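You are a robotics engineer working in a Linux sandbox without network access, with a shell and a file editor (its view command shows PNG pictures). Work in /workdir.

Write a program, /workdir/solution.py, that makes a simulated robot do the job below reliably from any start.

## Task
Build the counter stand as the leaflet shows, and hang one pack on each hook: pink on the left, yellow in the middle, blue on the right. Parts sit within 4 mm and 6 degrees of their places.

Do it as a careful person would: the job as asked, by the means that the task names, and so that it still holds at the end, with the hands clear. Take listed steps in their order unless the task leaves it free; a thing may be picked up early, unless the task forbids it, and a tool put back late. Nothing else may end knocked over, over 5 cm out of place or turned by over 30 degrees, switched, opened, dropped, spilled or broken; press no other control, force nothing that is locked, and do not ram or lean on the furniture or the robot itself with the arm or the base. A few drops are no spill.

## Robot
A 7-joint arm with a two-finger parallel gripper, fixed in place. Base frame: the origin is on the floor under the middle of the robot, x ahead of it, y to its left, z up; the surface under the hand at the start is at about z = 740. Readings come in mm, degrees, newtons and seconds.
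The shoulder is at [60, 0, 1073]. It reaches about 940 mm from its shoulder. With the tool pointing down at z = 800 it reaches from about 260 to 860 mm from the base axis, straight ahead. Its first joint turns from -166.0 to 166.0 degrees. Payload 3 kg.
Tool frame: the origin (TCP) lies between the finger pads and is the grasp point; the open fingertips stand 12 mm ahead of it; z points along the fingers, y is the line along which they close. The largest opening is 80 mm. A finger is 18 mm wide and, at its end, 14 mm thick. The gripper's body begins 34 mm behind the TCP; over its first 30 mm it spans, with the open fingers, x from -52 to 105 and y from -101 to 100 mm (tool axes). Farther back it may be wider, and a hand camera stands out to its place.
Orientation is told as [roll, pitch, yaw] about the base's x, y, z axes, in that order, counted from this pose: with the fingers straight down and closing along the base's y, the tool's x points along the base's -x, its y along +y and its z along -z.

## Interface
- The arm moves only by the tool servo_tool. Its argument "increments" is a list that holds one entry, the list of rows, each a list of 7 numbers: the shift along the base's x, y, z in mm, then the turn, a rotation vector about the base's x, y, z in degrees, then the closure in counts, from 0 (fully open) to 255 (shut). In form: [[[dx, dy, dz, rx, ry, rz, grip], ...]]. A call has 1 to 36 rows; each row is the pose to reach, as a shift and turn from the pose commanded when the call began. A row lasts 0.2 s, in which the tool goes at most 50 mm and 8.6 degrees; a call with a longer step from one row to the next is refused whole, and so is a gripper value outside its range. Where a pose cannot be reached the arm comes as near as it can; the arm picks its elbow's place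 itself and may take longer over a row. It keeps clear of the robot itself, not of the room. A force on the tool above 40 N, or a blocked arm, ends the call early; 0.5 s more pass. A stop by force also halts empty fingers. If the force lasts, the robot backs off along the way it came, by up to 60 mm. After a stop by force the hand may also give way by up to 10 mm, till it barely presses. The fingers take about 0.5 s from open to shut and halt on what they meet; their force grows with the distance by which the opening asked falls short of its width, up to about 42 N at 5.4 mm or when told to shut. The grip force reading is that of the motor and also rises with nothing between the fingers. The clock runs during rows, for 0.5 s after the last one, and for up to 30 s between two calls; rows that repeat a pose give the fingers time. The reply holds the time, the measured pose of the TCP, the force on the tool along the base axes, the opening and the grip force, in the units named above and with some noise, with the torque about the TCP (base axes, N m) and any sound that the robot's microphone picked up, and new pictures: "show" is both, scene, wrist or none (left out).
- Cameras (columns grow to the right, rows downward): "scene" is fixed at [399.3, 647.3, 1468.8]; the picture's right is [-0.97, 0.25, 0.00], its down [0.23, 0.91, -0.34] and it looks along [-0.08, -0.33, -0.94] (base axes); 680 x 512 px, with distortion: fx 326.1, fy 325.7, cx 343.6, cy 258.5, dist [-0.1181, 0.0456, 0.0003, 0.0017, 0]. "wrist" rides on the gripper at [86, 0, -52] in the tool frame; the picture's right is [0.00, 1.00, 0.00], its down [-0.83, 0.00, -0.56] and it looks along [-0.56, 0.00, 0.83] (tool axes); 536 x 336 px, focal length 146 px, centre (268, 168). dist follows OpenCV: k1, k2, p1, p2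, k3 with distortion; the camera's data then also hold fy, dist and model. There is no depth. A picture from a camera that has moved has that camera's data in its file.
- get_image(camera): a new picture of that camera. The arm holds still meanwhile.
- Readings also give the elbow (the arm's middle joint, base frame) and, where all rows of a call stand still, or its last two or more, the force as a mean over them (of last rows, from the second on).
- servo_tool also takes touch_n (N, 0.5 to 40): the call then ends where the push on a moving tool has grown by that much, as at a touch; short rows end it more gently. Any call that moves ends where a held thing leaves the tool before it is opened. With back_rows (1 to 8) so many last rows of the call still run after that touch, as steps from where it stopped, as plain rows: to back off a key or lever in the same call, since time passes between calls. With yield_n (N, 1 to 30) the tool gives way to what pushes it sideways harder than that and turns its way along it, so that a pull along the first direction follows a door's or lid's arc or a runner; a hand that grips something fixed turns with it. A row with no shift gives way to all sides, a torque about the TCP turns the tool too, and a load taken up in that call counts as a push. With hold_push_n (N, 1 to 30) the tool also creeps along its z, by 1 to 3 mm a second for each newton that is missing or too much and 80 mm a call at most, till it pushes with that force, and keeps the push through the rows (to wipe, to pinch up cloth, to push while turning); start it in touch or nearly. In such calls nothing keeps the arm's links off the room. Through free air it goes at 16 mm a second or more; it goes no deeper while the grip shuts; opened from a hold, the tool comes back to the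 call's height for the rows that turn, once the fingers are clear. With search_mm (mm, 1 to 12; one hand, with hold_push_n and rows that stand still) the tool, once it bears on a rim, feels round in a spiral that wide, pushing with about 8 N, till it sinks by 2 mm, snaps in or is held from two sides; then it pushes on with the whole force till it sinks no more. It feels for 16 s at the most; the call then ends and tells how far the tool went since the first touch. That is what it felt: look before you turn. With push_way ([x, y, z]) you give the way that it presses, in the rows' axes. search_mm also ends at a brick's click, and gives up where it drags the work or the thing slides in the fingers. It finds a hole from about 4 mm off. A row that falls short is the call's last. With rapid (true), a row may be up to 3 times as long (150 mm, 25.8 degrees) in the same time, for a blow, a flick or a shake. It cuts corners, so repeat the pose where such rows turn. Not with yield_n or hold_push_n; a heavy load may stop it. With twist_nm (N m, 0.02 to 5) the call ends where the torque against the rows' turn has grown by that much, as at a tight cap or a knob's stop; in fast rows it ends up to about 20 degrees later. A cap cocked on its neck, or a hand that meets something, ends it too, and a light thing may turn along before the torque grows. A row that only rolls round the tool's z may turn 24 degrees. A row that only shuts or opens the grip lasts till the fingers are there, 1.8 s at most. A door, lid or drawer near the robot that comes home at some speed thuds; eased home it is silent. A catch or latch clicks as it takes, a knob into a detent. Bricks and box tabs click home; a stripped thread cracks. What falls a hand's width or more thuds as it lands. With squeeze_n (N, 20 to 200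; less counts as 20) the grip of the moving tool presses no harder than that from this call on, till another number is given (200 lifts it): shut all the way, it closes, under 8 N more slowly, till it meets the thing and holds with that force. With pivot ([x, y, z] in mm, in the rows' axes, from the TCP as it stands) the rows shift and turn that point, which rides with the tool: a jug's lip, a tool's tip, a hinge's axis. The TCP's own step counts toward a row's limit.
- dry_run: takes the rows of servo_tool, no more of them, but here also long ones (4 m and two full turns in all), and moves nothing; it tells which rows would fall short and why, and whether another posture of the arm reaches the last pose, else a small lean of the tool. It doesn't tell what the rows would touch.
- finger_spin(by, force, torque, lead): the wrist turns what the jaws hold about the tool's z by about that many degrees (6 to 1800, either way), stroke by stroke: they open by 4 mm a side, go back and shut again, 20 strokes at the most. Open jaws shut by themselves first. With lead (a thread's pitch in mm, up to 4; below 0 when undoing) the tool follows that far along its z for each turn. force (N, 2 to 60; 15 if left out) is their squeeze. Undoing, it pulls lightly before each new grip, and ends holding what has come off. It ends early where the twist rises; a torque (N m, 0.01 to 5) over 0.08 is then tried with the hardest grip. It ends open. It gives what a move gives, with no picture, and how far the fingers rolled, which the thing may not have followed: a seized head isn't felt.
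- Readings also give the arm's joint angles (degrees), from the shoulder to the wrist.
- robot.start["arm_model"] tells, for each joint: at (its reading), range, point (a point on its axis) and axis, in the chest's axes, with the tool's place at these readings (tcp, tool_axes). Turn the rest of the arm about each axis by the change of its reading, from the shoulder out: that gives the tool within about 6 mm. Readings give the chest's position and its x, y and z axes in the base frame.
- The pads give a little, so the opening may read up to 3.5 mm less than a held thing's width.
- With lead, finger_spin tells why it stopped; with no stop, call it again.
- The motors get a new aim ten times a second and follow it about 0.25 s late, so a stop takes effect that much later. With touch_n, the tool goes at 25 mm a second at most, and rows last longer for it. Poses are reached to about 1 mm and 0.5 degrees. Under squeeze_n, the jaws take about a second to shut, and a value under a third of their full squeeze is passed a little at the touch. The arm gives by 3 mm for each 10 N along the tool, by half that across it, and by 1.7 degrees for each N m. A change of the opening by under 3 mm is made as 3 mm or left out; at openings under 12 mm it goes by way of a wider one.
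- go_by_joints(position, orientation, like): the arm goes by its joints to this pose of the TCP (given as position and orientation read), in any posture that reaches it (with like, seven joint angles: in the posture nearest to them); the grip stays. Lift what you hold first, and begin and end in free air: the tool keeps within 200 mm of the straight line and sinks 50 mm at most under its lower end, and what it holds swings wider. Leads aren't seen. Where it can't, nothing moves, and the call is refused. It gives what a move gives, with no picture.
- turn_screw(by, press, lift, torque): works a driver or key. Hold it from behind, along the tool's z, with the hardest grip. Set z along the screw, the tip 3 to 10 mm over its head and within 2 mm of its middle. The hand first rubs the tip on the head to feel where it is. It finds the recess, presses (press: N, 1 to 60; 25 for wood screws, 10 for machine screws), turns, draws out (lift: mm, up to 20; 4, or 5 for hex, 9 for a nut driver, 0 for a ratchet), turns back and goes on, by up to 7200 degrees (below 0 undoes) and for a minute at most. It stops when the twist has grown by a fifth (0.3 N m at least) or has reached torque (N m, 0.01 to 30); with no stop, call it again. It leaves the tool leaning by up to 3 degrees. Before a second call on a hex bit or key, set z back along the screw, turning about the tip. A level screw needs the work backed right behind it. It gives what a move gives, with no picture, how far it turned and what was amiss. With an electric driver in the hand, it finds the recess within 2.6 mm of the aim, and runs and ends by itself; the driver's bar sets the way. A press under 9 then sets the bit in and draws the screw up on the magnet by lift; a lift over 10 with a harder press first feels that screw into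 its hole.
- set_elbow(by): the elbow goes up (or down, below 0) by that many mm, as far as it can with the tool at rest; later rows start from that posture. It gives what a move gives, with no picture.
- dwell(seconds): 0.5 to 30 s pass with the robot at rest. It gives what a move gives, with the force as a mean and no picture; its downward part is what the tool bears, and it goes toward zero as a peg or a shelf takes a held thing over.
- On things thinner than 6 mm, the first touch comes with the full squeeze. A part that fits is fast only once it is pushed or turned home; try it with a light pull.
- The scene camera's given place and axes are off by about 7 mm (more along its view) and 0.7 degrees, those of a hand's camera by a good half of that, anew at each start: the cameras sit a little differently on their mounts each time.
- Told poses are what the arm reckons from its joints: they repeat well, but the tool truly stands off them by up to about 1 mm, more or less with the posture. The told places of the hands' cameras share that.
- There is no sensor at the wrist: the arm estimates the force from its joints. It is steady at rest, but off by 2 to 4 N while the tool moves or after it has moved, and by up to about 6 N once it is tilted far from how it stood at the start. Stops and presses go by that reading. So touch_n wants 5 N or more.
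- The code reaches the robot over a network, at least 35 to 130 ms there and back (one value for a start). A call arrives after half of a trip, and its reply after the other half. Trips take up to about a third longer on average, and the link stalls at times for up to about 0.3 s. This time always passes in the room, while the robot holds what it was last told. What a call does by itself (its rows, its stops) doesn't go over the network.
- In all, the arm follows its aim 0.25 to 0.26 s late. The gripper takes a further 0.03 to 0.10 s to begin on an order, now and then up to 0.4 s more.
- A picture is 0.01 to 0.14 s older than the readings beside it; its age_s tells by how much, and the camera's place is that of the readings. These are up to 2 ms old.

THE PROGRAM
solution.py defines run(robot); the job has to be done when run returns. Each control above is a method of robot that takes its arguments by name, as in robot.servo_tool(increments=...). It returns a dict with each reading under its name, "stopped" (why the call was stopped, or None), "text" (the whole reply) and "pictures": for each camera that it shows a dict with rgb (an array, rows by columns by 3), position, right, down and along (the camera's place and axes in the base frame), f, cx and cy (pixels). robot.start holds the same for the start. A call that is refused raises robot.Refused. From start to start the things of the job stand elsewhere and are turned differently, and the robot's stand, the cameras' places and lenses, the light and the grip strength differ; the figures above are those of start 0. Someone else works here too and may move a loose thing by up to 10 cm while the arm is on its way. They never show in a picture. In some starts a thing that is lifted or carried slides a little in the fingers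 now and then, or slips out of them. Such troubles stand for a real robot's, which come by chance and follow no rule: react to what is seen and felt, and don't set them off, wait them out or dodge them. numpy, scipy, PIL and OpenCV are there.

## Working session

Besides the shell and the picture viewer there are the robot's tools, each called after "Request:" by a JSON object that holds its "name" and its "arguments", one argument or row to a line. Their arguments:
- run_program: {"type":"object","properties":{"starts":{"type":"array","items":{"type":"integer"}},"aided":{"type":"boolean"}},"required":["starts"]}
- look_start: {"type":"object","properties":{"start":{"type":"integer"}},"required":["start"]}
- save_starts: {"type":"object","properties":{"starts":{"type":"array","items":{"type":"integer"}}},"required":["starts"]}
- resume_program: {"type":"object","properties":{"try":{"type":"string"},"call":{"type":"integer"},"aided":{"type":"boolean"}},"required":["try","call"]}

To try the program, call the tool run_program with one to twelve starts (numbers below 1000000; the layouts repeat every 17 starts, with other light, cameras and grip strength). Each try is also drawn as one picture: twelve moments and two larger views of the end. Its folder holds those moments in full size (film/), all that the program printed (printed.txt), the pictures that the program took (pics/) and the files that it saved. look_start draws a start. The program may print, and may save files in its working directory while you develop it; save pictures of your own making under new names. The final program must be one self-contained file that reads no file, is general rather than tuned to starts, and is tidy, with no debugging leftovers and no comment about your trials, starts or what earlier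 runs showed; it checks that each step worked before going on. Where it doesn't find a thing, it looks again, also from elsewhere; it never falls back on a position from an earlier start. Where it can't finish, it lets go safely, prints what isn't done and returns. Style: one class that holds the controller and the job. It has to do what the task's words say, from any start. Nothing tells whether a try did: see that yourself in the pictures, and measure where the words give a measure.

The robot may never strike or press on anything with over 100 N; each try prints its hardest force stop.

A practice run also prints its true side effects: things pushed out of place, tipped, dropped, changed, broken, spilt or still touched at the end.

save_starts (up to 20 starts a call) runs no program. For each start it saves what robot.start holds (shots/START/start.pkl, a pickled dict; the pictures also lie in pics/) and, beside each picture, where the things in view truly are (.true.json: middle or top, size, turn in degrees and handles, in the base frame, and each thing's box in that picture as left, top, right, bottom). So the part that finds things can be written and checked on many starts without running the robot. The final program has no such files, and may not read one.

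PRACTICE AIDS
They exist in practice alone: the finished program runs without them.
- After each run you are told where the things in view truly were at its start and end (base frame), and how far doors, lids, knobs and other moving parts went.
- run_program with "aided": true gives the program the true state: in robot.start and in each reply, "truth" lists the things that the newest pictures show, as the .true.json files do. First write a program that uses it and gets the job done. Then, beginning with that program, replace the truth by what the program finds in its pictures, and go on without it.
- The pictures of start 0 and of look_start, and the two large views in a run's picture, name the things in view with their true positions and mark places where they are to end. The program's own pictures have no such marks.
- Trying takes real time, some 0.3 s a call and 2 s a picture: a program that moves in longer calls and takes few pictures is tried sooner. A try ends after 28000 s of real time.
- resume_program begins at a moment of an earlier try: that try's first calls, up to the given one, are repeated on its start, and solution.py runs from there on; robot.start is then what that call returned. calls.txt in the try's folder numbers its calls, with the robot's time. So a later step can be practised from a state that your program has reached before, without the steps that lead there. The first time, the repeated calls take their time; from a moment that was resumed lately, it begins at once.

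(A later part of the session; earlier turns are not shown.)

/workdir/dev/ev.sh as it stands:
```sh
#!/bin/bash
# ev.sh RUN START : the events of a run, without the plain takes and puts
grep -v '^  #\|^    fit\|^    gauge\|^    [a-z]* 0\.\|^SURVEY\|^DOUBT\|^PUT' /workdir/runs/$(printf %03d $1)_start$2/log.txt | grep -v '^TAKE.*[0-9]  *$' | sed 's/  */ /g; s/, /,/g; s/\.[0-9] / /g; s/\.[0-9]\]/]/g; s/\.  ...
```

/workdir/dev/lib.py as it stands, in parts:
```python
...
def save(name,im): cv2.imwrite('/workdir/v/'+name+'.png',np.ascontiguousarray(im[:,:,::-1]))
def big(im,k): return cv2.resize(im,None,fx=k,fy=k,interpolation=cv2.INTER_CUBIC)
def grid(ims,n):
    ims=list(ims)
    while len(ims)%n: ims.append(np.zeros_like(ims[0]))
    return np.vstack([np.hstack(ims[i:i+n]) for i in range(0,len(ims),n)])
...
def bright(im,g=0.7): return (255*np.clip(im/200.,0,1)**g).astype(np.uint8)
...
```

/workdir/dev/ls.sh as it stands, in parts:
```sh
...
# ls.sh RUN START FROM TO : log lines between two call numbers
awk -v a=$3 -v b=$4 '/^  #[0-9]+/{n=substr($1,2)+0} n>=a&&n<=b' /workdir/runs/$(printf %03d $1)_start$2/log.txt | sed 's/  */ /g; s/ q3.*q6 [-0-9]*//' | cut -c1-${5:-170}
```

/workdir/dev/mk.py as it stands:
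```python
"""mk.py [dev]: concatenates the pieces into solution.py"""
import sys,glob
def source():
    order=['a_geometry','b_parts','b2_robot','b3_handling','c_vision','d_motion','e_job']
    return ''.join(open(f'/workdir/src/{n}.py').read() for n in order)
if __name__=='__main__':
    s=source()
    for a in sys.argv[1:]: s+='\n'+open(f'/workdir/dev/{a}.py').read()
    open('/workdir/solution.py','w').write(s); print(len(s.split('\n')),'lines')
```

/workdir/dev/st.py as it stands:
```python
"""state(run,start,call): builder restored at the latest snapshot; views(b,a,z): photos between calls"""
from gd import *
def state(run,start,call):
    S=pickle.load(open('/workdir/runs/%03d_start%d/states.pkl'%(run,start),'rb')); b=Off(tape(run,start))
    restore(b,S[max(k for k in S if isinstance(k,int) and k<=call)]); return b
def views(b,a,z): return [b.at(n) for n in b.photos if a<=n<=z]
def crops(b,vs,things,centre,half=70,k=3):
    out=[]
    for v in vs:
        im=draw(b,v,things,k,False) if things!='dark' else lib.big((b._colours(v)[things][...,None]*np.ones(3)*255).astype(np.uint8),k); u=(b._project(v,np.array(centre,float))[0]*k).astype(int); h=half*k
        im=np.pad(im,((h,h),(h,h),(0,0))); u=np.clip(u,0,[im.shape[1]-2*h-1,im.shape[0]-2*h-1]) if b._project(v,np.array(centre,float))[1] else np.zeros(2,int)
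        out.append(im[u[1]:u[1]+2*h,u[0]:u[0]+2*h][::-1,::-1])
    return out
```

Request:
{"name": "run_program", "arguments": {
  "starts": [2,15,16,0,5,9],
  "aided": true
}}

```text
start 2: the program ran to its end; ended at 967 s after 426 calls; force stops 0; side effects: none; picture: runs/020_start2/film.png
truly, at the start (base frame, mm): stand upright middle [600.0, -300.0, 890.0], turned -90.0 degrees; stand upright middle [600.0, -380.0, 890.0], turned -90.0 degrees; notched bar middle [328.0, -39.0, 751.0], turned -81.0 degrees; display hook middle [504.0, -275.0, 781.0], turned -90.0 degrees; hair clip pack middle [352.0, -370.0, 794.0], turned -90.0 degrees; display hook middle [504.0, -315.0, 781.0], turned -90.0 degrees; hair band pack middle [352.0, -450.0, 794.0], turned -90.0 degrees; display hook middle [504.0, -355.0, 781.0], turned -90.0 degrees; hair pin pack middle [352.0, -290.0, 794.0], turned -90.0 degrees; notched bar middle [476.0, 455.0, 751.0], turned 153.0 degrees; display hook middle [504.0, -395.0, 781.0], turned -90.0 degrees; hair clip pack middle [410.0, -450.0, 794.0], turned -90.0 degrees; display hook middle [504.0, -435.0, 781.0], turned -90.0 degrees; hair band pack middle [410.0, -290.0, 794.0], turned -90.0 degrees; display hook middle [504.0, -475.0, 781.0], turned -90.0 degrees; hair pin pack middle [410.0, -370.0, 794.0], turned -90.0 degrees
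truly, at the end (base frame, mm): stand upright middle [533.0, 90.0, 896.0], turned -90.0 degrees; stand upright middle [533.0, -190.0, 896.0], turned -90.0 degrees; notched bar middle [526.0, -51.0, 980.0], turned -90.0 degrees; display hook middle [498.0, -51.0, 984.0], turned -90.0 degrees; hair clip pack middle [493.0, 34.0, 930.0], turned -90.0 degrees; display hook middle [500.0, -51.0, 862.0], turned -90.0 degrees; hair band pack middle [493.0, -50.0, 930.0], turned -90.0 degrees; display hook middle [500.0, -136.0, 862.0], turned -90.0 degrees; hair pin pack middle [493.0, -136.0, 930.0], turned -90.0 degrees; notched bar middle [527.0, -51.0, 858.0], turned 90.0 degrees; display hook middle [500.0, 34.0, 862.0], turned -90.0 degrees; hair clip pack middle [495.0, 35.0, 808.0], turned -90.0 degrees; display hook middle [498.0, 34.0, 984.0], turned -90.0 degrees; hair band pack middle [495.0, -51.0, 808.0], turned -90.0 degrees; display hook middle [498.0, -136.0, 984.0], turned -90.0 degrees; hair pin pack middle [494.0, -136.0, 808.0], turned -90.0 degrees
The stand is built and the packs hang on their hooks.
real 727 cpu 97 calls 427 #165 the pink slipped out of the fingers

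start 15: the program ran to its end; ended at 1041 s after 463 calls; force stops 0; side effects: none; picture: runs/020_start15/film.png
truly, at the start (base frame, mm): stand upright middle [813.0, 247.0, 890.0], turned -45.0 degrees; stand upright middle [870.0, 191.0, 890.0], turned -45.0 degrees; notched bar middle [375.0, 496.0, 759.0], turned 45.0 degrees; display hook middle [728.0, 197.0, 781.0], turned -45.0 degrees; hair clip pack middle [687.0, 23.0, 794.0], turned -45.0 degrees; display hook middle [756.0, 169.0, 781.0], turned -45.0 degrees; hair band pack middle [744.0, -34.0, 794.0], turned -45.0 degrees; display hook middle [784.0, 141.0, 781.0], turned -45.0 degrees; hair pin pack middle [631.0, 79.0, 794.0], turned -45.0 degrees; notched bar middle [193.0, 689.0, 751.0], turned 57.0 degrees; display hook middle [813.0, 113.0, 781.0], turned -45.0 degrees; hair clip pack middle [785.0, 7.0, 794.0], turned -45.0 degrees; display hook middle [841.0, 84.0, 781.0], turned -45.0 degrees; hair band pack middle [672.0, 120.0, 794.0], turned -45.0 degrees; display hook middle [869.0, 56.0, 781.0], turned -45.0 degrees; hair pin pack middle [728.0, 64.0, 794.0], turned -45.0 degrees
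truly, at the end (base frame, mm): stand upright middle [490.0, 476.0, 896.0], turned -45.0 degrees; stand upright middle [688.0, 278.0, 896.0], turned -45.0 degrees; notched bar middle [586.0, 372.0, 858.0], turned -45.0 degrees; display hook middle [505.0, 412.0, 984.0], turned -45.0 degrees; hair clip pack middle [502.0, 409.0, 930.0], turned -46.0 degrees; display hook middle [506.0, 413.0, 862.0], turned -45.0 degrees; hair band pack middle [562.0, 348.0, 930.0], turned -45.0 degrees; display hook middle [626.0, 293.0, 862.0], turned -45.0 degrees; hair pin pack middle [621.0, 288.0, 930.0], turned -45.0 degrees; notched bar middle [584.0, 371.0, 980.0], turned -45.0 degrees; display hook middle [566.0, 353.0, 862.0], turned -45.0 degrees; hair clip pack middle [502.0, 409.0, 808.0], turned -45.0 degrees; display hook middle [625.0, 292.0, 984.0], turned -45.0 degrees; hair band pack middle [562.0, 349.0, 808.0], turned -45.0 degrees; display hook middle [565.0, 352.0, 984.0], turned -45.0 degrees; hair pin pack middle [623.0, 289.0, 808.0], turned -45.0 degrees
The stand is built and the packs hang on their hooks.
real 753 cpu 100 calls 464 #111 the hook slipped out of the fingers #278 the hook slipped out of the fingers

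start 16: the program ran to its end; ended at 2825 s after 1140 calls; force stops 0; side effects: none; picture: runs/020_start16/film.png
truly, at the start (base frame, mm): stand upright middle [742.0, 247.0, 890.0], turned -45.0 degrees; stand upright middle [799.0, 191.0, 890.0], turned -45.0 degrees; notched bar middle [381.0, 526.0, 751.0], turned 48.0 degrees; display hook middle [657.0, 197.0, 781.0], turned -45.0 degrees; hair clip pack middle [617.0, 23.0, 794.0], turned -45.0 degrees; display hook middle [685.0, 169.0, 781.0], turned -45.0 degrees; hair band pack middle [673.0, -34.0, 794.0], turned -45.0 degrees; display hook middle [714.0, 141.0, 781.0], turned -45.0 degrees; hair pin pack middle [560.0, 79.0, 794.0], turned -45.0 degrees; notched bar middle [279.0, 517.0, 759.0], turned 46.0 degrees; display hook middle [742.0, 113.0, 781.0], turned -45.0 degrees; hair clip pack middle [714.0, 7.0, 794.0], turned -45.0 degrees; display hook middle [770.0, 84.0, 781.0], turned -45.0 degrees; hair band pack middle [601.0, 120.0, 794.0], turned -45.0 degrees; display hook middle [798.0, 56.0, 781.0], turned -45.0 degrees; hair pin pack middle [658.0, 64.0, 794.0], turned -45.0 degrees
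truly, at the end (base frame, mm): stand upright middle [419.0, 476.0, 896.0], turned -45.0 degrees; stand upright middle [617.0, 278.0, 896.0], turned -45.0 degrees; notched bar middle [514.0, 373.0, 858.0], turned -45.0 degrees; display hook middle [555.0, 291.0, 986.0], turned -45.0 degrees; hair clip pack middle [617.0, 23.0, 794.0], turned -45.0 degrees; display hook middle [495.0, 354.0, 862.0], turned -45.0 degrees; hair band pack middle [673.0, -34.0, 794.0], turned -45.0 degrees; display hook middle [913.0, 338.0, 747.0], turned -118.0 degrees; hair pin pack middle [561.0, 80.0, 794.0], turned -45.0 degrees; notched bar middle [514.0, 371.0, 980.0], turned -45.0 degrees; display hook middle [627.0, 232.0, 774.0], turned 148.0 degrees; hair clip pack middle [432.0, 411.0, 808.0], turned -45.0 degrees; display hook middle [435.0, 413.0, 862.0], turned -45.0 degrees; hair band pack middle [491.0, 350.0, 808.0], turned -45.0 degrees; display hook middle [555.0, 293.0, 862.0], turned -45.0 degrees; hair pin pack middle [551.0, 289.0, 808.0], turned -45.0 degrees
Not done: hook, hook, blue pack, pink pack, yellow pack, header.
real 1997 cpu 512 calls 1141 #29 the fingers met something on their way to the bar #129 the hook slipped out of the fingers #198 the hook slipped out of the fingers #270 the hook slipped out of the fingers #704 the hook slipped out of the fingers #964 the hook is no longer where it was

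start 0: the program ran to its end; ended at 2252 s after 1013 calls; force stops 0; side effects: none; picture: runs/020_start0/film.png
truly, at the start (base frame, mm): stand upright middle [707.0, 283.0, 890.0], turned -45.0 degrees; stand upright middle [763.0, 226.0, 890.0], turned -45.0 degrees; notched bar middle [269.0, 531.0, 759.0], turned 45.0 degrees; display hook middle [622.0, 233.0, 781.0], turned -45.0 degrees; hair clip pack middle [581.0, 58.0, 794.0], turned -45.0 degrees; display hook middle [650.0, 204.0, 781.0], turned -45.0 degrees; hair band pack middle [638.0, 1.0, 794.0], turned -45.0 degrees; display hook middle [678.0, 176.0, 781.0], turned -45.0 degrees; hair pin pack middle [525.0, 115.0, 794.0], turned -45.0 degrees; notched bar middle [234.0, 566.0, 759.0], turned 45.0 degrees; display hook middle [706.0, 148.0, 781.0], turned -45.0 degrees; hair clip pack middle [679.0, 42.0, 794.0], turned -45.0 degrees; display hook middle [735.0, 120.0, 781.0], turned -45.0 degrees; hair band pack middle [566.0, 156.0, 794.0], turned -45.0 degrees; display hook middle [763.0, 91.0, 781.0], turned -45.0 degrees; hair pin pack middle [622.0, 99.0, 794.0], turned -45.0 degrees
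truly, at the end (base frame, mm): stand upright middle [384.0, 511.0, 896.0], turned -45.0 degrees; stand upright middle [582.0, 313.0, 896.0], turned -45.0 degrees; notched bar middle [479.0, 408.0, 858.0], turned -45.0 degrees; display hook middle [399.0, 447.0, 984.0], turned -45.0 degrees; hair clip pack middle [395.0, 444.0, 930.0], turned -44.0 degrees; display hook middle [447.0, 588.0, 774.0], turned 38.0 degrees; hair band pack middle [638.0, 1.0, 794.0], turned -45.0 degrees; display hook middle [520.0, 328.0, 862.0], turned -45.0 degrees; hair pin pack middle [515.0, 322.0, 930.0], turned -45.0 degrees; notched bar middle [478.0, 407.0, 980.0], turned -45.0 degrees; display hook middle [400.0, 449.0, 862.0], turned -45.0 degrees; hair clip pack middle [395.0, 445.0, 808.0], turned -45.0 degrees; display hook middle [460.0, 388.0, 862.0], turned -45.0 degrees; hair band pack middle [454.0, 388.0, 808.0], turned -45.0 degrees; display hook middle [519.0, 327.0, 984.0], turned -45.0 degrees; hair pin pack middle [516.0, 322.0, 808.0], turned 135.0 degrees
Not done: hook, yellow pack.
real 1591 cpu 300 calls 1014 #125 the hook slipped out of the fingers #160 the hook slipped out of the fingers #503 the blue slipped out of the fingers #538 the blue slipped out of the fingers #593 the pink slipped out of the fingers #845 no hook can be taken #870 no hook can be taken #896 no hook can be taken

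start 5: the program ran to its end; ended at 1840 s after 775 calls; force stops 0; side effects: none; picture: runs/020_start5/film.png
truly, at the start (base frame, mm): stand upright middle [672.0, 318.0, 890.0], turned -45.0 degrees; stand upright middle [728.0, 261.0, 890.0], turned -45.0 degrees; notched bar middle [234.0, 566.0, 759.0], turned 45.0 degrees; display hook middle [586.0, 268.0, 781.0], turned -45.0 degrees; hair clip pack middle [546.0, 93.0, 794.0], turned -45.0 degrees; display hook middle [615.0, 240.0, 781.0], turned -45.0 degrees; hair band pack middle [602.0, 37.0, 794.0], turned -45.0 degrees; display hook middle [643.0, 212.0, 781.0], turned -45.0 degrees; hair pin pack middle [489.0, 150.0, 794.0], turned -45.0 degrees; notched bar middle [199.0, 602.0, 759.0], turned 45.0 degrees; display hook middle [671.0, 183.0, 781.0], turned -45.0 degrees; hair clip pack middle [643.0, 78.0, 794.0], turned -45.0 degrees; display hook middle [699.0, 155.0, 781.0], turned -45.0 degrees; hair band pack middle [530.0, 191.0, 794.0], turned -45.0 degrees; display hook middle [728.0, 127.0, 781.0], turned -45.0 degrees; hair pin pack middle [587.0, 134.0, 794.0], turned -45.0 degrees
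truly, at the end (base frame, mm): stand upright middle [350.0, 549.0, 896.0], turned -46.0 degrees; stand upright middle [546.0, 349.0, 896.0], turned -45.0 degrees; notched bar middle [445.0, 444.0, 858.0], turned -46.0 degrees; display hook middle [423.0, 425.0, 984.0], turned -46.0 degrees; hair clip pack middle [360.0, 482.0, 930.0], turned -45.0 degrees; display hook middle [425.0, 425.0, 862.0], turned -46.0 degrees; hair band pack middle [419.0, 422.0, 930.0], turned -45.0 degrees; display hook middle [485.0, 364.0, 862.0], turned -45.0 degrees; hair pin pack middle [479.0, 360.0, 930.0], turned 135.0 degrees; notched bar middle [443.0, 444.0, 980.0], turned -46.0 degrees; display hook middle [365.0, 486.0, 862.0], turned -46.0 degrees; hair clip pack middle [359.0, 480.0, 807.0], turned -44.0 degrees; display hook middle [364.0, 485.0, 984.0], turned -46.0 degrees; hair band pack middle [421.0, 421.0, 808.0], turned -45.0 degrees; display hook middle [483.0, 364.0, 984.0], turned -46.0 degrees; hair pin pack middle [482.0, 359.0, 808.0], turned -45.0 degrees
The stand is built and the packs hang on their hooks.
real 1370 cpu 244 calls 776 #61 the strip slipped out of the fingers #186 the hook slipped out of the fingers #321 the blue slipped out of the fingers #404 the pink slipped out of the fingers #466 the yellow slipped out of the fingers #586 the blue slipped out of the fingers #639 the fingers missed the blue

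start 9: the program ran to its end; ended at 1902 s after 860 calls; force stops 0; side effects: none; picture: runs/020_start9/film.png
truly, at the start (base frame, mm): stand upright middle [778.0, 353.0, 890.0], turned -45.0 degrees; stand upright middle [834.0, 297.0, 890.0], turned -45.0 degrees; notched bar middle [333.0, 549.0, 751.0], turned 43.0 degrees; display hook middle [692.0, 303.0, 781.0], turned -45.0 degrees; hair clip pack middle [652.0, 129.0, 794.0], turned -45.0 degrees; display hook middle [721.0, 275.0, 781.0], turned -45.0 degrees; hair band pack middle [709.0, 72.0, 794.0], turned -45.0 degrees; display hook middle [749.0, 247.0, 781.0], turned -45.0 degrees; hair pin pack middle [595.0, 185.0, 794.0], turned -45.0 degrees; notched bar middle [122.0, 777.0, 751.0], turned -131.0 degrees; display hook middle [777.0, 218.0, 781.0], turned -45.0 degrees; hair clip pack middle [750.0, 113.0, 794.0], turned -45.0 degrees; display hook middle [806.0, 190.0, 781.0], turned -45.0 degrees; hair band pack middle [636.0, 226.0, 794.0], turned -45.0 degrees; display hook middle [834.0, 162.0, 781.0], turned -45.0 degrees; hair pin pack middle [693.0, 170.0, 794.0], turned -45.0 degrees
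truly, at the end (base frame, mm): stand upright middle [455.0, 582.0, 896.0], turned -45.0 degrees; stand upright middle [653.0, 384.0, 896.0], turned -45.0 degrees; notched bar middle [549.0, 479.0, 858.0], turned -45.0 degrees; display hook middle [469.0, 518.0, 984.0], turned -45.0 degrees; hair clip pack middle [456.0, 505.0, 928.0], turned 134.0 degrees; display hook middle [470.0, 520.0, 862.0], turned -45.0 degrees; hair band pack middle [526.0, 455.0, 930.0], turned -45.0 degrees; display hook middle [590.0, 400.0, 862.0], turned -45.0 degrees; hair pin pack middle [586.0, 393.0, 930.0], turned -45.0 degrees; notched bar middle [549.0, 477.0, 980.0], turned 135.0 degrees; display hook middle [530.0, 460.0, 862.0], turned -45.0 degrees; hair clip pack middle [465.0, 517.0, 808.0], turned 135.0 degrees; display hook middle [590.0, 397.0, 984.0], turned -45.0 degrees; hair band pack middle [525.0, 456.0, 808.0], turned -45.0 degrees; display hook middle [530.0, 458.0, 984.0], turned -45.0 degrees; hair pin pack middle [585.0, 396.0, 808.0], turned -45.0 degrees
The stand is built and the packs hang on their hooks.
real 1358 cpu 213 calls 861 #164 the pink slipped out of the fingers #312 the hook slipped out of the fingers #556 the hook slipped out of the fingers #652 the pink slipped out of the fingers #719 the pink slipped out of the fingers
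```

```bash
cd /workdir/dev; ./ev.sh 20 16 150 | grep -v '^ search\|^LOCATE' | head -70
```

```text
MISHAP the fingers met something on their way to the bar
FOUND bar 0.96 [0 203 0 0 0 -87]
TAKE bar [0 203 0 0 0 -87] tool [55 205 23 0 0 2] w 8 roll 17 cost 14 astray
NOWAY [54 205 75 -17 0 2] [-37 -52 161 0 0 -90]
DROP hook [-10 -305 137 0 -1 0]
MISHAP the hook slipped out of the fingers
FOUND hook 0.74 [-95 -299 8 -91 -1 -142]
DROP hook [-164 -259 164 0 -1 0]
MISHAP the hook slipped out of the fingers
FOUND hook 0.75 [-154 -263 14 8 89 94]
DRAG hook [-154 -263 14 8 89 94] tool [-155 -279 87 0 0 0] by [0 130] strain 6 cost 9 
FOUND hook 0.71 [-152 -196 13 -179 66 -89]
TAKE hook [-152 -196 13 -179 66 -89] tool [-152 -192 61 -23 0 0] w 2 roll 0 cost 21 astray
SETDOWN hook [-1 -141 306 -146 89 -85]
DROP hook [-27 -153 344 -167 83 -104]
MISHAP the hook slipped out of the fingers
FOUND hook 0.61 [-14 -183 7 -70 89 107]
DRAG hook [-95 -299 8 -91 -1 -142] tool [-95 -307 31 0 15 0] by [0 -130] strain 18 cost 25 
FOUND hook 0.75 [-95 -425 7 -91 0 -141]
TAKE hook [-95 -425 7 -91 0 -141] tool [-89 -432 18 0 -12 128] w 15 roll 0 cost 101 astray
SETDOWN hook [-210 10 8 -90 0 150]
FOUND hook 0.94 [-209 9 8 -90 0 150]
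TAKE hook [-209 9 8 -90 0 150] tool [-167 3 17 0 0 -29] w 2 roll 0 cost 29 astray
SETDOWN hook [0 -136 306 3 89 -85]
NOTFOUND hook 0.61 [-14 -183 7 -70 89 107]
DROP hook [-165 0 164 0 0 0]
MISHAP the hook slipped out of the fingers
FOUND hook 0.77 [-161 -43 8 90 0 2]
TAKE hook [-161 -43 8 90 0 2] tool [-202 -29 17 0 0 2] w 2 roll 0 cost 22 astray
SETDOWN hook [1 137 305 -65 89 54]
FOUND hook 0.73 [158 163 19 -179 6 -177]
TAKE hook [158 163 19 -179 6 -177] tool [195 164 46 0 -6 2] w 8 roll 0 cost 21 astray
SETDOWN hook [1 137 305 -65 89 54]
NOWAY [195 164 98 0 -6 2] [12 117 385 -29 -89 150]
NOWAY [195 164 98 0 -6 2] [-150 0 400 0 0 0]
FOUND hook 0.92 [0 140 305 -1 88 118]
TAKE hook [0 140 305 -1 88 118] tool [4 131 344 -1 88 118] w 8 roll 0 cost 6 astray
DRAG hook [-14 -183 7 -70 89 107] tool [0 -185 82 0 45 -150] by [-77 -20] strain 6 cost 15 
FOUND hook 0.74 [-14 -184 6 -56 89 126]
DRAG hook [-14 -184 6 -56 89 126] tool [0 -185 81 0 45 -150] by [-39 -22] strain 9 cost 20 
FOUND hook 0.66 [-33 -181 7 -15 89 176]
DRAG hook [-33 -181 7 -15 89 176] tool [-22 -181 81 0 60 -150] by [0 -130] strain 14 cost 19 
FOUND hook 0.84 [-10 -322 40 0 -2 0]
TAKE hook [-10 -322 40 0 -2 0] tool [-11 -322 54 -2 -6 90] w 15 roll 0 cost 0 astray
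MISHAP the hook is no longer where it was
FOUND hook 0.69 [-33 -181 6 -19 89 172]
DRAG hook [-33 -181 6 -19 89 172] tool [-17 -184 81 0 60 -90] by [-40 -69] strain 8 cost 14 
real 1997 cpu 512
```

```bash
cd /workdir/dev; ./ev.sh 20 0 150 | grep -v '^ search\|^LOCATE' | head -50; echo; ./ev.sh 20 9 150 | grep -v '^ search\|^LOCATE' | tail -12; grep -A40 '^PUT pink' /workdir/runs/020_start9/log.txt | tail -42 | grep -v photo | sed 's/  */ /g; s/ q3.*q6 [-0-9]*//' | cut -c1-170 | head -16
```

```text
DROP hook [-10 -264 69 0 -2 0]
MISHAP the hook slipped out of the fingers
FOUND hook 0.94 [-10 -264 40 0 -2 0]
TAKE hook [-10 -264 40 0 -2 0] tool [-11 -264 54 -2 12 89] w 15 roll 0 cost 1 astray
DROP hook [-165 -264 164 0 0 0]
MISHAP the hook slipped out of the fingers
FOUND hook 0.68 [-162 -273 14 -13 89 -21]
DRAG hook [-162 -273 14 -13 89 -21] tool [-173 -271 89 0 -15 0] by [0 130] strain 6 cost 21 
NOTFOUND hook 0.00 [-11 -424 39 0 -2 0]
MISHAP the blue slipped out of the fingers
FOUND blue 0.96 [-131 -320 8 0 0 0]
TAKE blue [-131 -320 8 0 0 0] tool [-131 -299 100 0 0 89] w 2 roll 0 cost 8 astray
DROP blue [-165 -320 130 0 0 0]
MISHAP the blue slipped out of the fingers
FOUND blue 0.77 [-157 -298 8 0 -17 179]
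TAKE blue [-157 -298 8 0 17 0] tool [-130 -320 96 -17 0 -91] w 2 roll 0 cost 9 astray
DROP pink [-87 84 66 0 0 0]
MISHAP the pink slipped out of the fingers
FOUND pink 0.86 [-107 84 14 0 -4 179]
TAKE pink [-107 84 14 0 4 0] tool [-100 63 106 -4 12 -91] w 2 roll 0 cost 27 astray
FOUND hook 0.73 [-159 -248 16 -90 0 -97]
DRAG hook [-159 -248 16 -90 0 -97] tool [-158 -279 25 0 30 0] by [0 45] strain 9 cost 10 PUSH
FOUND hook 0.74 [-157 -203 17 -90 -14 -89]
TAKE hook [-157 -203 17 -90 -14 -89] tool [-174 -162 16 0 -14 -89] w 2 roll 0 cost 26 astray
SETDOWN hook [-1 141 306 152 89 2]
FOUND hook 0.69 [90 148 6 9 88 92]
MISHAP no hook can be taken
FOUND hook 0.80 [90 148 7 55 88 135]
MISHAP no hook can be taken
FOUND hook 0.78 [90 148 7 70 87 148]
MISHAP no hook can be taken
FOUND hook 0.82 [90 148 7 49 88 130]
MISHAP no hook can be taken
FOUND hook 0.81 [90 148 6 41 88 122]
HEADER middle [-4 0 304 0 -1 0] 5 0.83
real 1591 cpu 300

FOUND pink 1.11 [14 108 304 -96 89 23]
TAKE pink [14 108 304 -96 89 23] tool [-13 199 304 -90 0 30] w 2 roll 0 cost 9 astray
DROP pink [-179 82 264 -16 11 27]
MISHAP the pink slipped out of the fingers
FOUND pink 0.95 [-153 67 0 0 48 0]
TAKE pink [-153 67 0 0 48 0] tool [-148 67 28 0 3 0] w 64 roll 0 cost 25 sink astray
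SETDOWN pink [-210 44 1 0 48 -89]
FOUND pink 0.95 [-210 46 6 125 89 35]
TAKE pink [-210 46 6 125 89 35] tool [-210 -24 22 0 -22 90] w 64 roll 0 cost 26 sink astray
FOUND yellow 0 [-46 0 143 0 -1 0]
HEADER middle [-4 0 303 0 -1 0] 5 0.78
real 1358 cpu 213
--
PUT pink [-49. 84.8 145. 0. 0. 0. ]
 #784 1738s move [-98.8 84.7 244.8 -0.5 67.9 179.2] F [-1.1, -2.6, 2.2] op 62.1
 gauge pink 0.46 slide [ 0.3 -0.4 0.1] [ 0.2 0.1 -0.2] | truth-est [15.7 -1.1 0.1] tilt 24 
 fit hook 0.49 [-15.7 84.7 245.5 0.2 -3.4 -0.3] moved [ 0.1 0. 0.2 0. -0.4 -0.1] | truth-est [ 4.9 -0.2 1.5] tilt 2
 #786 1740s feel [-98.9 84.7 244.8 -0.5 67.9 179.3] F [-1.1, -2.6, 2.2] op 62.1
 #787 1742s feel [ -97.1 84.7 217.6 0.9 68.1 -179.7] F [-1.4, -1.2, 0.9] op 62.1
 #788 1744s feel [-56.6 84.3 218.4 -0.4 67.9 179. ] F [-1.3, -2.2, -0.5] op 62.1
 #789 1745s feel [-57.4 85. 213.4 -0.4 67.9 179. ] F [-0.6, -2.1, 1.4] op 62.1
 #790 1746s move [-57.4 85. 213.4 -0.4 67.9 179. ] F [-0.9, -1.8, 0.8] op 75.1
 #791 1749s feel [-105.1 85.1 232.3 -0.4 67.9 179. ] F [-0.8, 0.9, 0.6] op 75.1
 fit pink 0.25 [-50.5 84.2 144.8 0. 0.1 -0.1] moved [-1.7 -0.7 -0.2 0. 0.1 -0.1] | truth-est [-10.4 -0.3 -3.3] tilt 2
TAKE yellow [-189. -400.6 7. -0. -0.1 0.8] tool [-188.8 -421.6 99.6 0.1 -0. -89.2] w 2.2 roll 0 cost 8.9 
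 #793 1756s move [-178. 84.9 232.3 -39.4 -5.7 -0.7] F [-2.0, -0.6, 0.8] op 13.3
 #794 1763s move [-188.7 -421.3 151.7 0.2 -0.1 -89. ] F [1.2, -0.6, 2.6] op 13.3
 fit yellow 0.64 [-189. -400.5 7. -0. -0.3 0.5] moved [ 0. 0.1 -0. 0. -0.2 -0.3] | truth-est [0.4 0.1 0.5] tilt 0
```

```bash
cd /workdir/dev; for f in 020_start0 020_start16; do grep -B9 -A10 '^SETDOWN hook \[ *-\?[01]\.' /workdir/runs/$f/log.txt | grep  '^SETDOWN\|gauge\|fit\|feel\|move\|^--' | sed 's/  */ /g; s/ q3.*q6 [-0-9]*//; s/the force on.*//' | cut -c1-150 | tail -32; done
```

```text
 #815 1771s move [-189.4 -150. 102.9 -11.4 6.4 -9.4] F [0.5, -1.1, -0.5] op 19.1
 #816 1774s move [-174. -150.4 66.8 -0.6 -14.1 -89.1] F [-0.2, 0.2, 0.6] op 19.1
 fit hook 0.90 [-158. -203.6 17.1 -90.9 -14.1 -89. ] moved [-0. -0. 0. -0.1 0.1 0.3] | truth-est [0.3 0.3 0.3] tilt 90
 #818 1776s feel [-173.1 -153. 55.5 -1.3 -13.9 -88.8] F [-0.7, 0.9, 0.3] op 19.1
 #819 1780s feel [-174.4 -162.1 17.1 -1.1 -14.3 -89. ] F [1.0, -0.5, -0.4] op 19.1
 #820 1781s move [-174.5 -162.2 17.1 -0.6 -14.1 -89.1] F [0.9, -0.8, -0.2] op 3.1
 #821 1784s feel [-174.6 -162.3 68.5 -0.6 -14.1 -89.1] F [-0.5, -0.1, -1.3] op 3.1
SETDOWN hook [ -1.4 141.4 306.1 152.9 89.2 2.9]
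 #822 1792s move [-164.4 65.9 387.1 -56.5 45.5 43.8] F [1.5, -1.9, -2.1] op 3.1
 #823 1796s move [ 6.7 158.4 386.7 -104.4 89.3 15.7] F [-0.2, -1.6, -2.4] op 3.1
 gauge hook 0.53 slide [-6.1 -0.1 0.6] [ 0. 0.4 -0.1] | truth-est [ 1.4 -3.3 1.2] tilt 91 SLID
 #825 1797s feel [ 5.8 158.3 392.4 -100.9 89.3 19.2] F [-0.4, -2.4, -3.7] op 3.1
 #826 1800s feel [ 6. 158.1 359.9 -101. 89.4 19. ] F [1.2, -2.6, -2.2] op 3.1
 #827 1803s feel [ 6.2 158.1 351.5 -87.8 89.3 32.1] F [1.3, -1.7, -0.9] op 3.1 stopped in row 14: 
 #828 1804s move [ 6.2 158.1 351.6 -87.7 89.3 32.2] F [1.4, -1.8, -2.0] op 19.1 heard: thud
 #829 1807s feel [-20. 202.8 351.2 -86.9 89.3 33. ] F [1.5, -2.2, -3.0] op 19.1
 #459 1195s feel [ -9.3 -120.2 344.6 -145. -89.6 145.7] F [1.0, 1.8, 5.2] op 3.0
 #460 1197s move [ -9.5 -120.1 342.5 -145.4 -89.6 146. ] F [0.4, 1.7, 0.6] op 18.9 heard: thud
 #461 1200s feel [ -61.5 -120.2 342.3 -145.3 -89.6 146. ] F [1.8, 0.7, -0.5] op 18.9
--
 #729 1816s move [-203.4 -30.5 69.1 0.7 -0.5 2.7] F [0.7, -0.7, 0.2] op 18.9
 fit hook 0.85 [-161.8 -43. 7.9 90.4 -0.8 2.7] moved [ 0. 0. -0.1 -0.1 -0.1 -0.1] | truth-est [-0.1 -0.6 0.1] tilt 90
 #731 1818s feel [-202.6 -29.8 56.6 0.7 -1. 2.7] F [1.0, 0.6, 1.4] op 18.9
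 #732 1821s feel [-202.6 -29.3 17.6 0.2 -0.9 2.7] F [0.7, 0.4, 0.7] op 18.9
 #733 1823s move [-202.6 -29.3 17.7 0.2 -0.9 2.7] F [0.7, 0.4, 0.9] op 2.7
 #734 1826s feel [-203.2 -29.1 69.3 0.2 -0.9 2.7] F [0.7, -0.1, -0.1] op 2.7
SETDOWN hook [ 1.2 137. 305.7 -65.9 89.9 54.4]
 #735 1834s move [-47.4 117.8 385.6 40.8 47. -85.6] F [1.0, -0.2, 0.4] op 2.7
 #736 1836s move [ 0.2 118.1 385.6 95.4 89.8 -54.6] F [0.6, 0.6, -0.2] op 2.7
 gauge hook 0.40 slide [-3.1 0.3 0.1] [-0. -0.8 0.2] | truth-est [8.5 5.4 4.6] tilt 90 
 #738 1838s feel [ 0.4 119.4 388.7 163.9 89.3 14.5] F [2.5, 0.6, -1.6] op 2.7
 #739 1840s feel [ -0.5 118.1 355.7 163.5 89.3 14.1] F [1.3, -0.3, 1.0] op 2.7
 #740 1843s feel [ 0.3 118.3 344.1 164.2 89.3 14.2] F [2.4, 1.1, -0.2] op 2.7
 #741 1845s move [ 0.2 118.4 344. 164.4 89.3 14.4] F [2.5, 1.1, 0.0] op 18.6 heard: thud
 #742 1848s feel [-44.7 93. 343.2 164.1 89.3 14.2] F [1.0, 1.4, -0.7] op 18.6
--
 #760 1903s move [189.3 165. 98.2 -0.5 -6.6 2.4] F [1.4, -0.1, 0.4] op 24.6
 fit hook 0.66 [ 158.8 163. 19.3 -179.9 6.9 -177.6] moved [-0. -0. -0.2 0.2 0. 0.1] | truth-est [ 0.3 0.3 -0.1] tilt 173
 #762 1905s feel [191. 164.7 86. -0.1 -7.2 2.3] F [0.8, -0.7, 2.1] op 24.6
 #763 1908s feel [195.8 164.4 46.5 -0. -6.7 2.3] F [-0.1, 0.3, 1.4] op 24.6
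 #764 1910s move [195.8 164.4 46.5 -0. -6.7 2.3] F [-0.3, 0.4, 1.3] op 6.9
 #765 1913s feel [195.8 164.5 98.5 -0. -6.7 2.3] F [0.2, 0.1, -0.3] op 6.9
SETDOWN hook [ 1.2 137. 305.7 -65.9 89.9 54.4]
 #766 1921s feel [184.2 168.3 126.7 -0.2 -20.4 -59.8] F [-0.3, -0.4, 0.5] op 6.9
 #768 1930s move [-85.2 168.1 429.5 67.3 -63.6 49. ] F [0.7, -0.7, -2.3] op 6.9
 #769 1934s move [ 12.3 117.6 386. -15.2 -89.6 135.5] F [2.3, -0.6, -2.1] op 6.9
 gauge hook 0.69 slide [ 0.2 -0.3 -0.4] [ 0.1 -0.2 0.2] | truth-est [-0.7 1.5 0.9] tilt 87 
 #772 1936s feel [ 12.3 117.5 386.3 -17.4 -89.6 137.7] F [2.2, -0.6, -2.0] op 6.9
```

```bash
cd /workdir/dev; grep -n "def draw" -A14 replay.py; ./py <<'E'
from st import *
ims=[]
for run,start,n in ((20,0,824),(20,16,456),(20,16,737),(20,16,770)):
    b=state(run,start,n); n=min(b.photos,key=lambda k:abs(k-n)); v=b.at(n); print(n)
    ims.append(lib.big(lib.bright(v.rgb)[::-1,::-1][20:200,178:358],4))
lib.save('a',lib.grid(ims,2))
E
```

```text
32:def draw(b,v,things=None,k=2,flip=True):
33-    im=np.ascontiguousarray(lib.big(lib.bright(v.rgb),k))
34-    things=b.things if things is None else things
35-    for th in things:
36-        idx,px,nr=b._outline(th,v)
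37-        for p in px: cv2.circle(im,tuple(np.round((p+0.5)*k-0.5).astype(int).tolist()),1,(255,0,0) if th.name not in('bar','pink') else (0,0,255),-1)
38-    return np.ascontiguousarray(im[::-1,::-1]) if flip and v.on_hand else im
824
456
737
771
```

View /workdir/v/a.png

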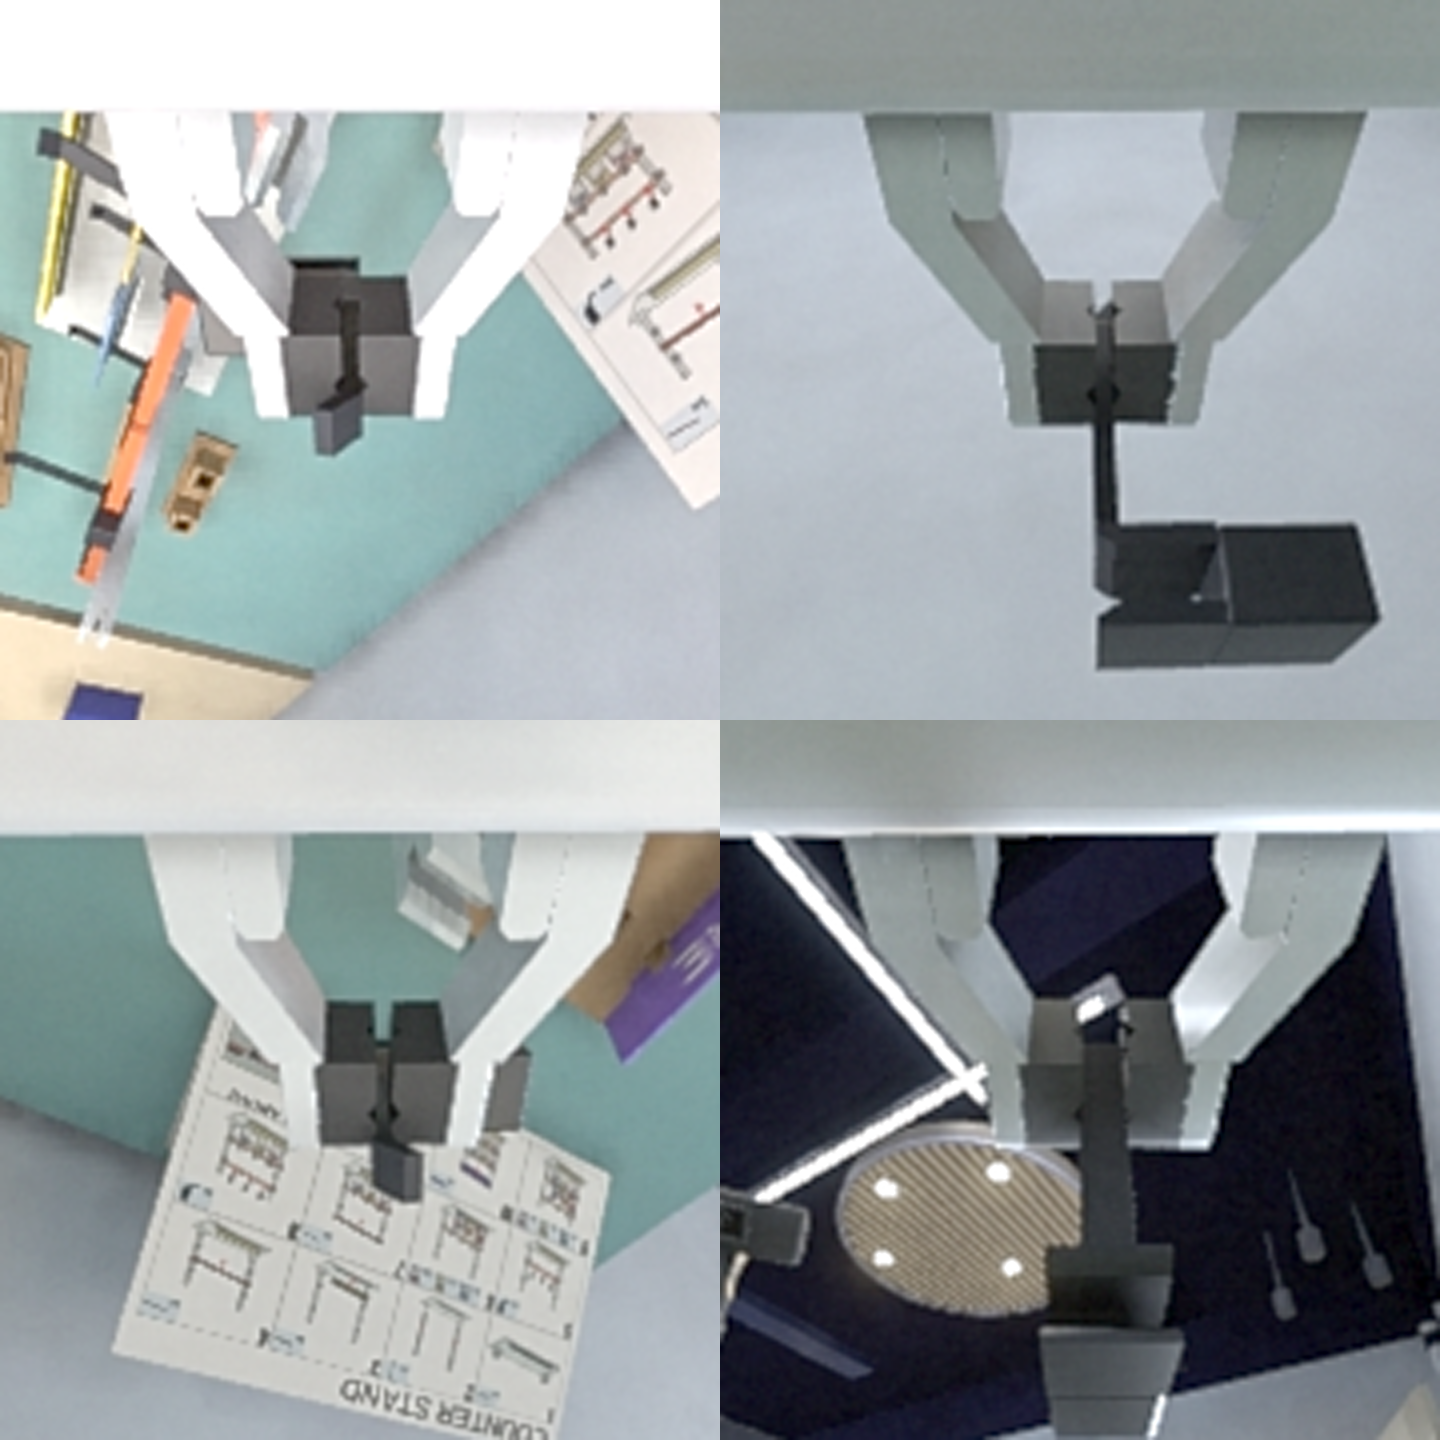

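```bash
cd /workdir/dev; for s in 5 9 2 15; do ./ev.sh 20 $s 130 | grep -v '^ search\|^LOCATE\|^MISHAP.*slipped\|^real\|^HEADER' | head -40; echo; done
```

```text
FOUND strip 1.00 [-160 0 0 0 -87 -177]
DRAG strip [-160 0 0 0 87 2] tool [-139 -20 16 0 -15 60] by [-20 0] strain 13 cost -6 
FOUND strip 1.00 [-180 -1 0 0 87 3]
TAKE strip [-180 -1 0 0 87 3] tool [-162 0 14 0 0 92] w 34 roll 0 cost 19 sink astray
SETDOWN strip [1 122 298 101 89 -168]
FOUND strip 1.12 [1 122 298 2 87 92]
TAKE strip [1 122 298 -2 -87 -87] tool [-28 153 300 -87 0 0] w 3 roll 0 cost 0 astray
DROP hook [-62 -306 192 0 0 0]
FOUND hook 0.76 [-50 -328 16 0 0 -21]
DRAG hook [-50 -328 16 0 0 -21] tool [-55 -325 48 0 -15 150] by [0 20] strain 17 cost 9 
FOUND hook 0.73 [-50 -310 15 0 0 -21]
TAKE hook [-50 -310 15 0 0 -21] tool [-51 -310 36 0 11 158] w 17 roll 0 cost 25 astray
SETDOWN hook [-210 10 17 0 0 150]
FOUND hook 0.94 [-210 9 15 0 0 149]
TAKE hook [-210 9 15 0 0 149] tool [-210 9 29 0 -19 59] w 15 roll 0 cost 3 astray
DROP blue [-107 -85 80 0 0 0]
FOUND blue 0.89 [-156 -46 0 0 -50 179]
TAKE blue [-156 -46 0 0 50 0] tool [-130 -46 44 0 5 0] w 64 roll 0 cost 28 sink astray
SETDOWN blue [0 102 305 -25 89 64]
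FOUND blue 1.11 [0 103 305 106 89 -163]
TAKE blue [0 103 305 -106 -89 16] tool [-21 196 305 90 0 -180] w 2 roll 0 cost 8 astray
DROP pink [-164 85 127 0 0 0]
FOUND pink 0.92 [-163 94 0 0 53 0]
TAKE pink [-163 94 0 0 53 0] tool [-116 94 54 0 36 179] w 64 roll 0 cost 20 sink astray
DROP yellow [-130 -240 34 0 0 0]
FOUND yellow 0 [-130 -240 7 0 0 0]
TAKE yellow [-130 -240 7 0 0 0] tool [-131 -261 100 0 0 -90] w 2 roll 0 cost 8 astray
FOUND blue 0.82 [-165 -103 31 91 0 -177]
DRAG blue [-165 -103 31 -91 0 2] tool [-135 -48 37 0 0 0] by [-17 -10] strain 8 cost -7 PUSH
FOUND blue 0.95 [-203 -104 6 106 -89 165]
TAKE blue [-203 -104 6 -106 89 -15] tool [-204 -70 19 0 0 1] w 42 roll 0 cost 26 astray
MISHAP the fingers missed the blue
FOUND blue 1.13 [-203 -105 5 79 -89 -168]
TAKE blue [-203 -105 5 -79 89 11] tool [-205 -34 20 0 0 -88] w 64 roll 0 cost 26 sink astray
SETDOWN blue [37 139 305 105 -90 -105]
FOUND blue 1.10 [38 139 305 164 -89 -164]
TAKE blue [38 139 305 -164 89 15] tool [-54 119 304 90 0 -90] w 2 roll 0 cost 8 astray

DROP pink [-165 -299 128 0 0 0]
FOUND pink 0.85 [-165 -382 7 0 0 0]
TAKE pink [-165 -382 7 0 0 0] tool [-164 -362 100 0 0 89] w 2 roll 0 cost 18 astray
FOUND yellow 0 [-43 1 21 0 -1 0]
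DROP hook [-114 -28 286 0 0 0]
FOUND hook 0.66 [-190 -11 5 172 89 171]
TAKE hook [-190 -11 5 172 89 171] tool [-205 -10 51 0 0 0] w 8 roll 0 cost 14 astray
DROP hook [-190 -11 42 170 89 169]
FOUND hook 0.77 [-191 -10 6 -125 89 -125]
TAKE hook [-191 -10 6 -125 89 -125] tool [-206 -10 51 0 0 0] w 8 roll 0 cost 14 astray
SETDOWN hook [-208 7 7 -120 90 0]
FOUND hook 0.84 [-208 7 5 42 89 161]
TAKE hook [-208 7 5 42 89 161] tool [-205 1 46 1 67 120] w 8 roll 0 cost 8 astray
FOUND pink 0.94 [-170 -296 36 -179 -66 179]
TAKE pink [-170 -296 36 179 66 0] tool [-218 -297 32 0 -23 0] w 64 roll 0 cost 23 sink astray
SETDOWN pink [14 107 305 -116 89 3]
NOWAY [-10 148 358 1 0 -59] [-155 62 607 0 -20 30]
NOWAY [-93 0 607 0 -19 59] [-34 163 409 0 0 150]
FOUND pink 1.11 [14 108 304 -96 89 23]
TAKE pink [14 108 304 -96 89 23] tool [-13 199 304 -90 0 30] w 2 roll 0 cost 9 astray
DROP pink [-179 82 264 -16 11 27]
FOUND pink 0.95 [-153 67 0 0 48 0]
TAKE pink [-153 67 0 0 48 0] tool [-148 67 28 0 3 0] w 64 roll 0 cost 25 sink astray
SETDOWN pink [-210 44 1 0 48 -89]
FOUND pink 0.95 [-210 46 6 125 89 35]
TAKE pink [-210 46 6 125 89 35] tool [-210 -24 22 0 -22 90] w 64 roll 0 cost 26 sink astray
FOUND yellow 0 [-46 0 143 0 -1 0]

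NOWAY [65 -250 323 0 -24 0] [0 140 335 0 -24 0]
DROP pink [-104 -102 240 0 0 0]
FOUND pink 0.94 [-108 -112 15 -10 -84 8]
DRAG pink [-108 -112 15 -10 -84 8] tool [-160 -172 27 0 15 90] by [5 19] strain 7 cost 3 PUSH
FOUND pink 0.92 [-108 -107 15 -13 -84 12]
TAKE pink [-108 -107 15 -13 -84 12] tool [-177 -105 35 0 5 -1] w 64 roll 0 cost 29 sink astray
SETDOWN pink [31 -121 305 -63 -90 93]
NOWAY [-177 -105 85 0 4 -1] [-28 -156 357 1 0 30]
NOWAY [-177 -105 85 0 4 -1] [-150 0 400 0 0 0]
FOUND pink 1.14 [28 -122 306 -177 -89 -153]
TAKE pink [28 -122 306 177 89 26] tool [-41 -186 305 91 0 -60] w 2 roll 0 cost 9 astray

DROP hook [-165 -177 165 0 -1 0]
FOUND hook 0.77 [-179 -167 6 -4 89 -122]
TAKE hook [-179 -167 6 -4 89 -122] tool [-171 -152 53 0 11 61] w 8 roll 0 cost 20 astray
SETDOWN hook [0 135 305 -20 89 69]
FOUND hook 0.99 [0 134 305 -1 89 88]
TAKE hook [0 134 305 -1 89 88] tool [0 126 345 0 78 90] w 8 roll 0 cost 7 astray
DROP hook [-114 -265 286 0 -1 0]
FOUND hook 0.65 [-119 -394 27 -90 0 -2]
TAKE hook [-119 -394 27 -90 0 -2] tool [-159 -408 39 0 21 -3] w 2 roll 0 cost 29 astray
SETDOWN hook [-180 10 8 -90 0 30]
FOUND hook 0.95 [-179 9 8 -89 0 29]
TAKE hook [-179 9 8 -89 0 29] tool [-207 -24 19 0 -22 29] w 2 roll 0 cost 20 astray
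NOWAY [-11 -224 104 2 29 -88] [-17 84 300 0 29 -90]
NOWAY [-11 -224 104 2 29 -88] [-150 0 400 0 0 0]
```

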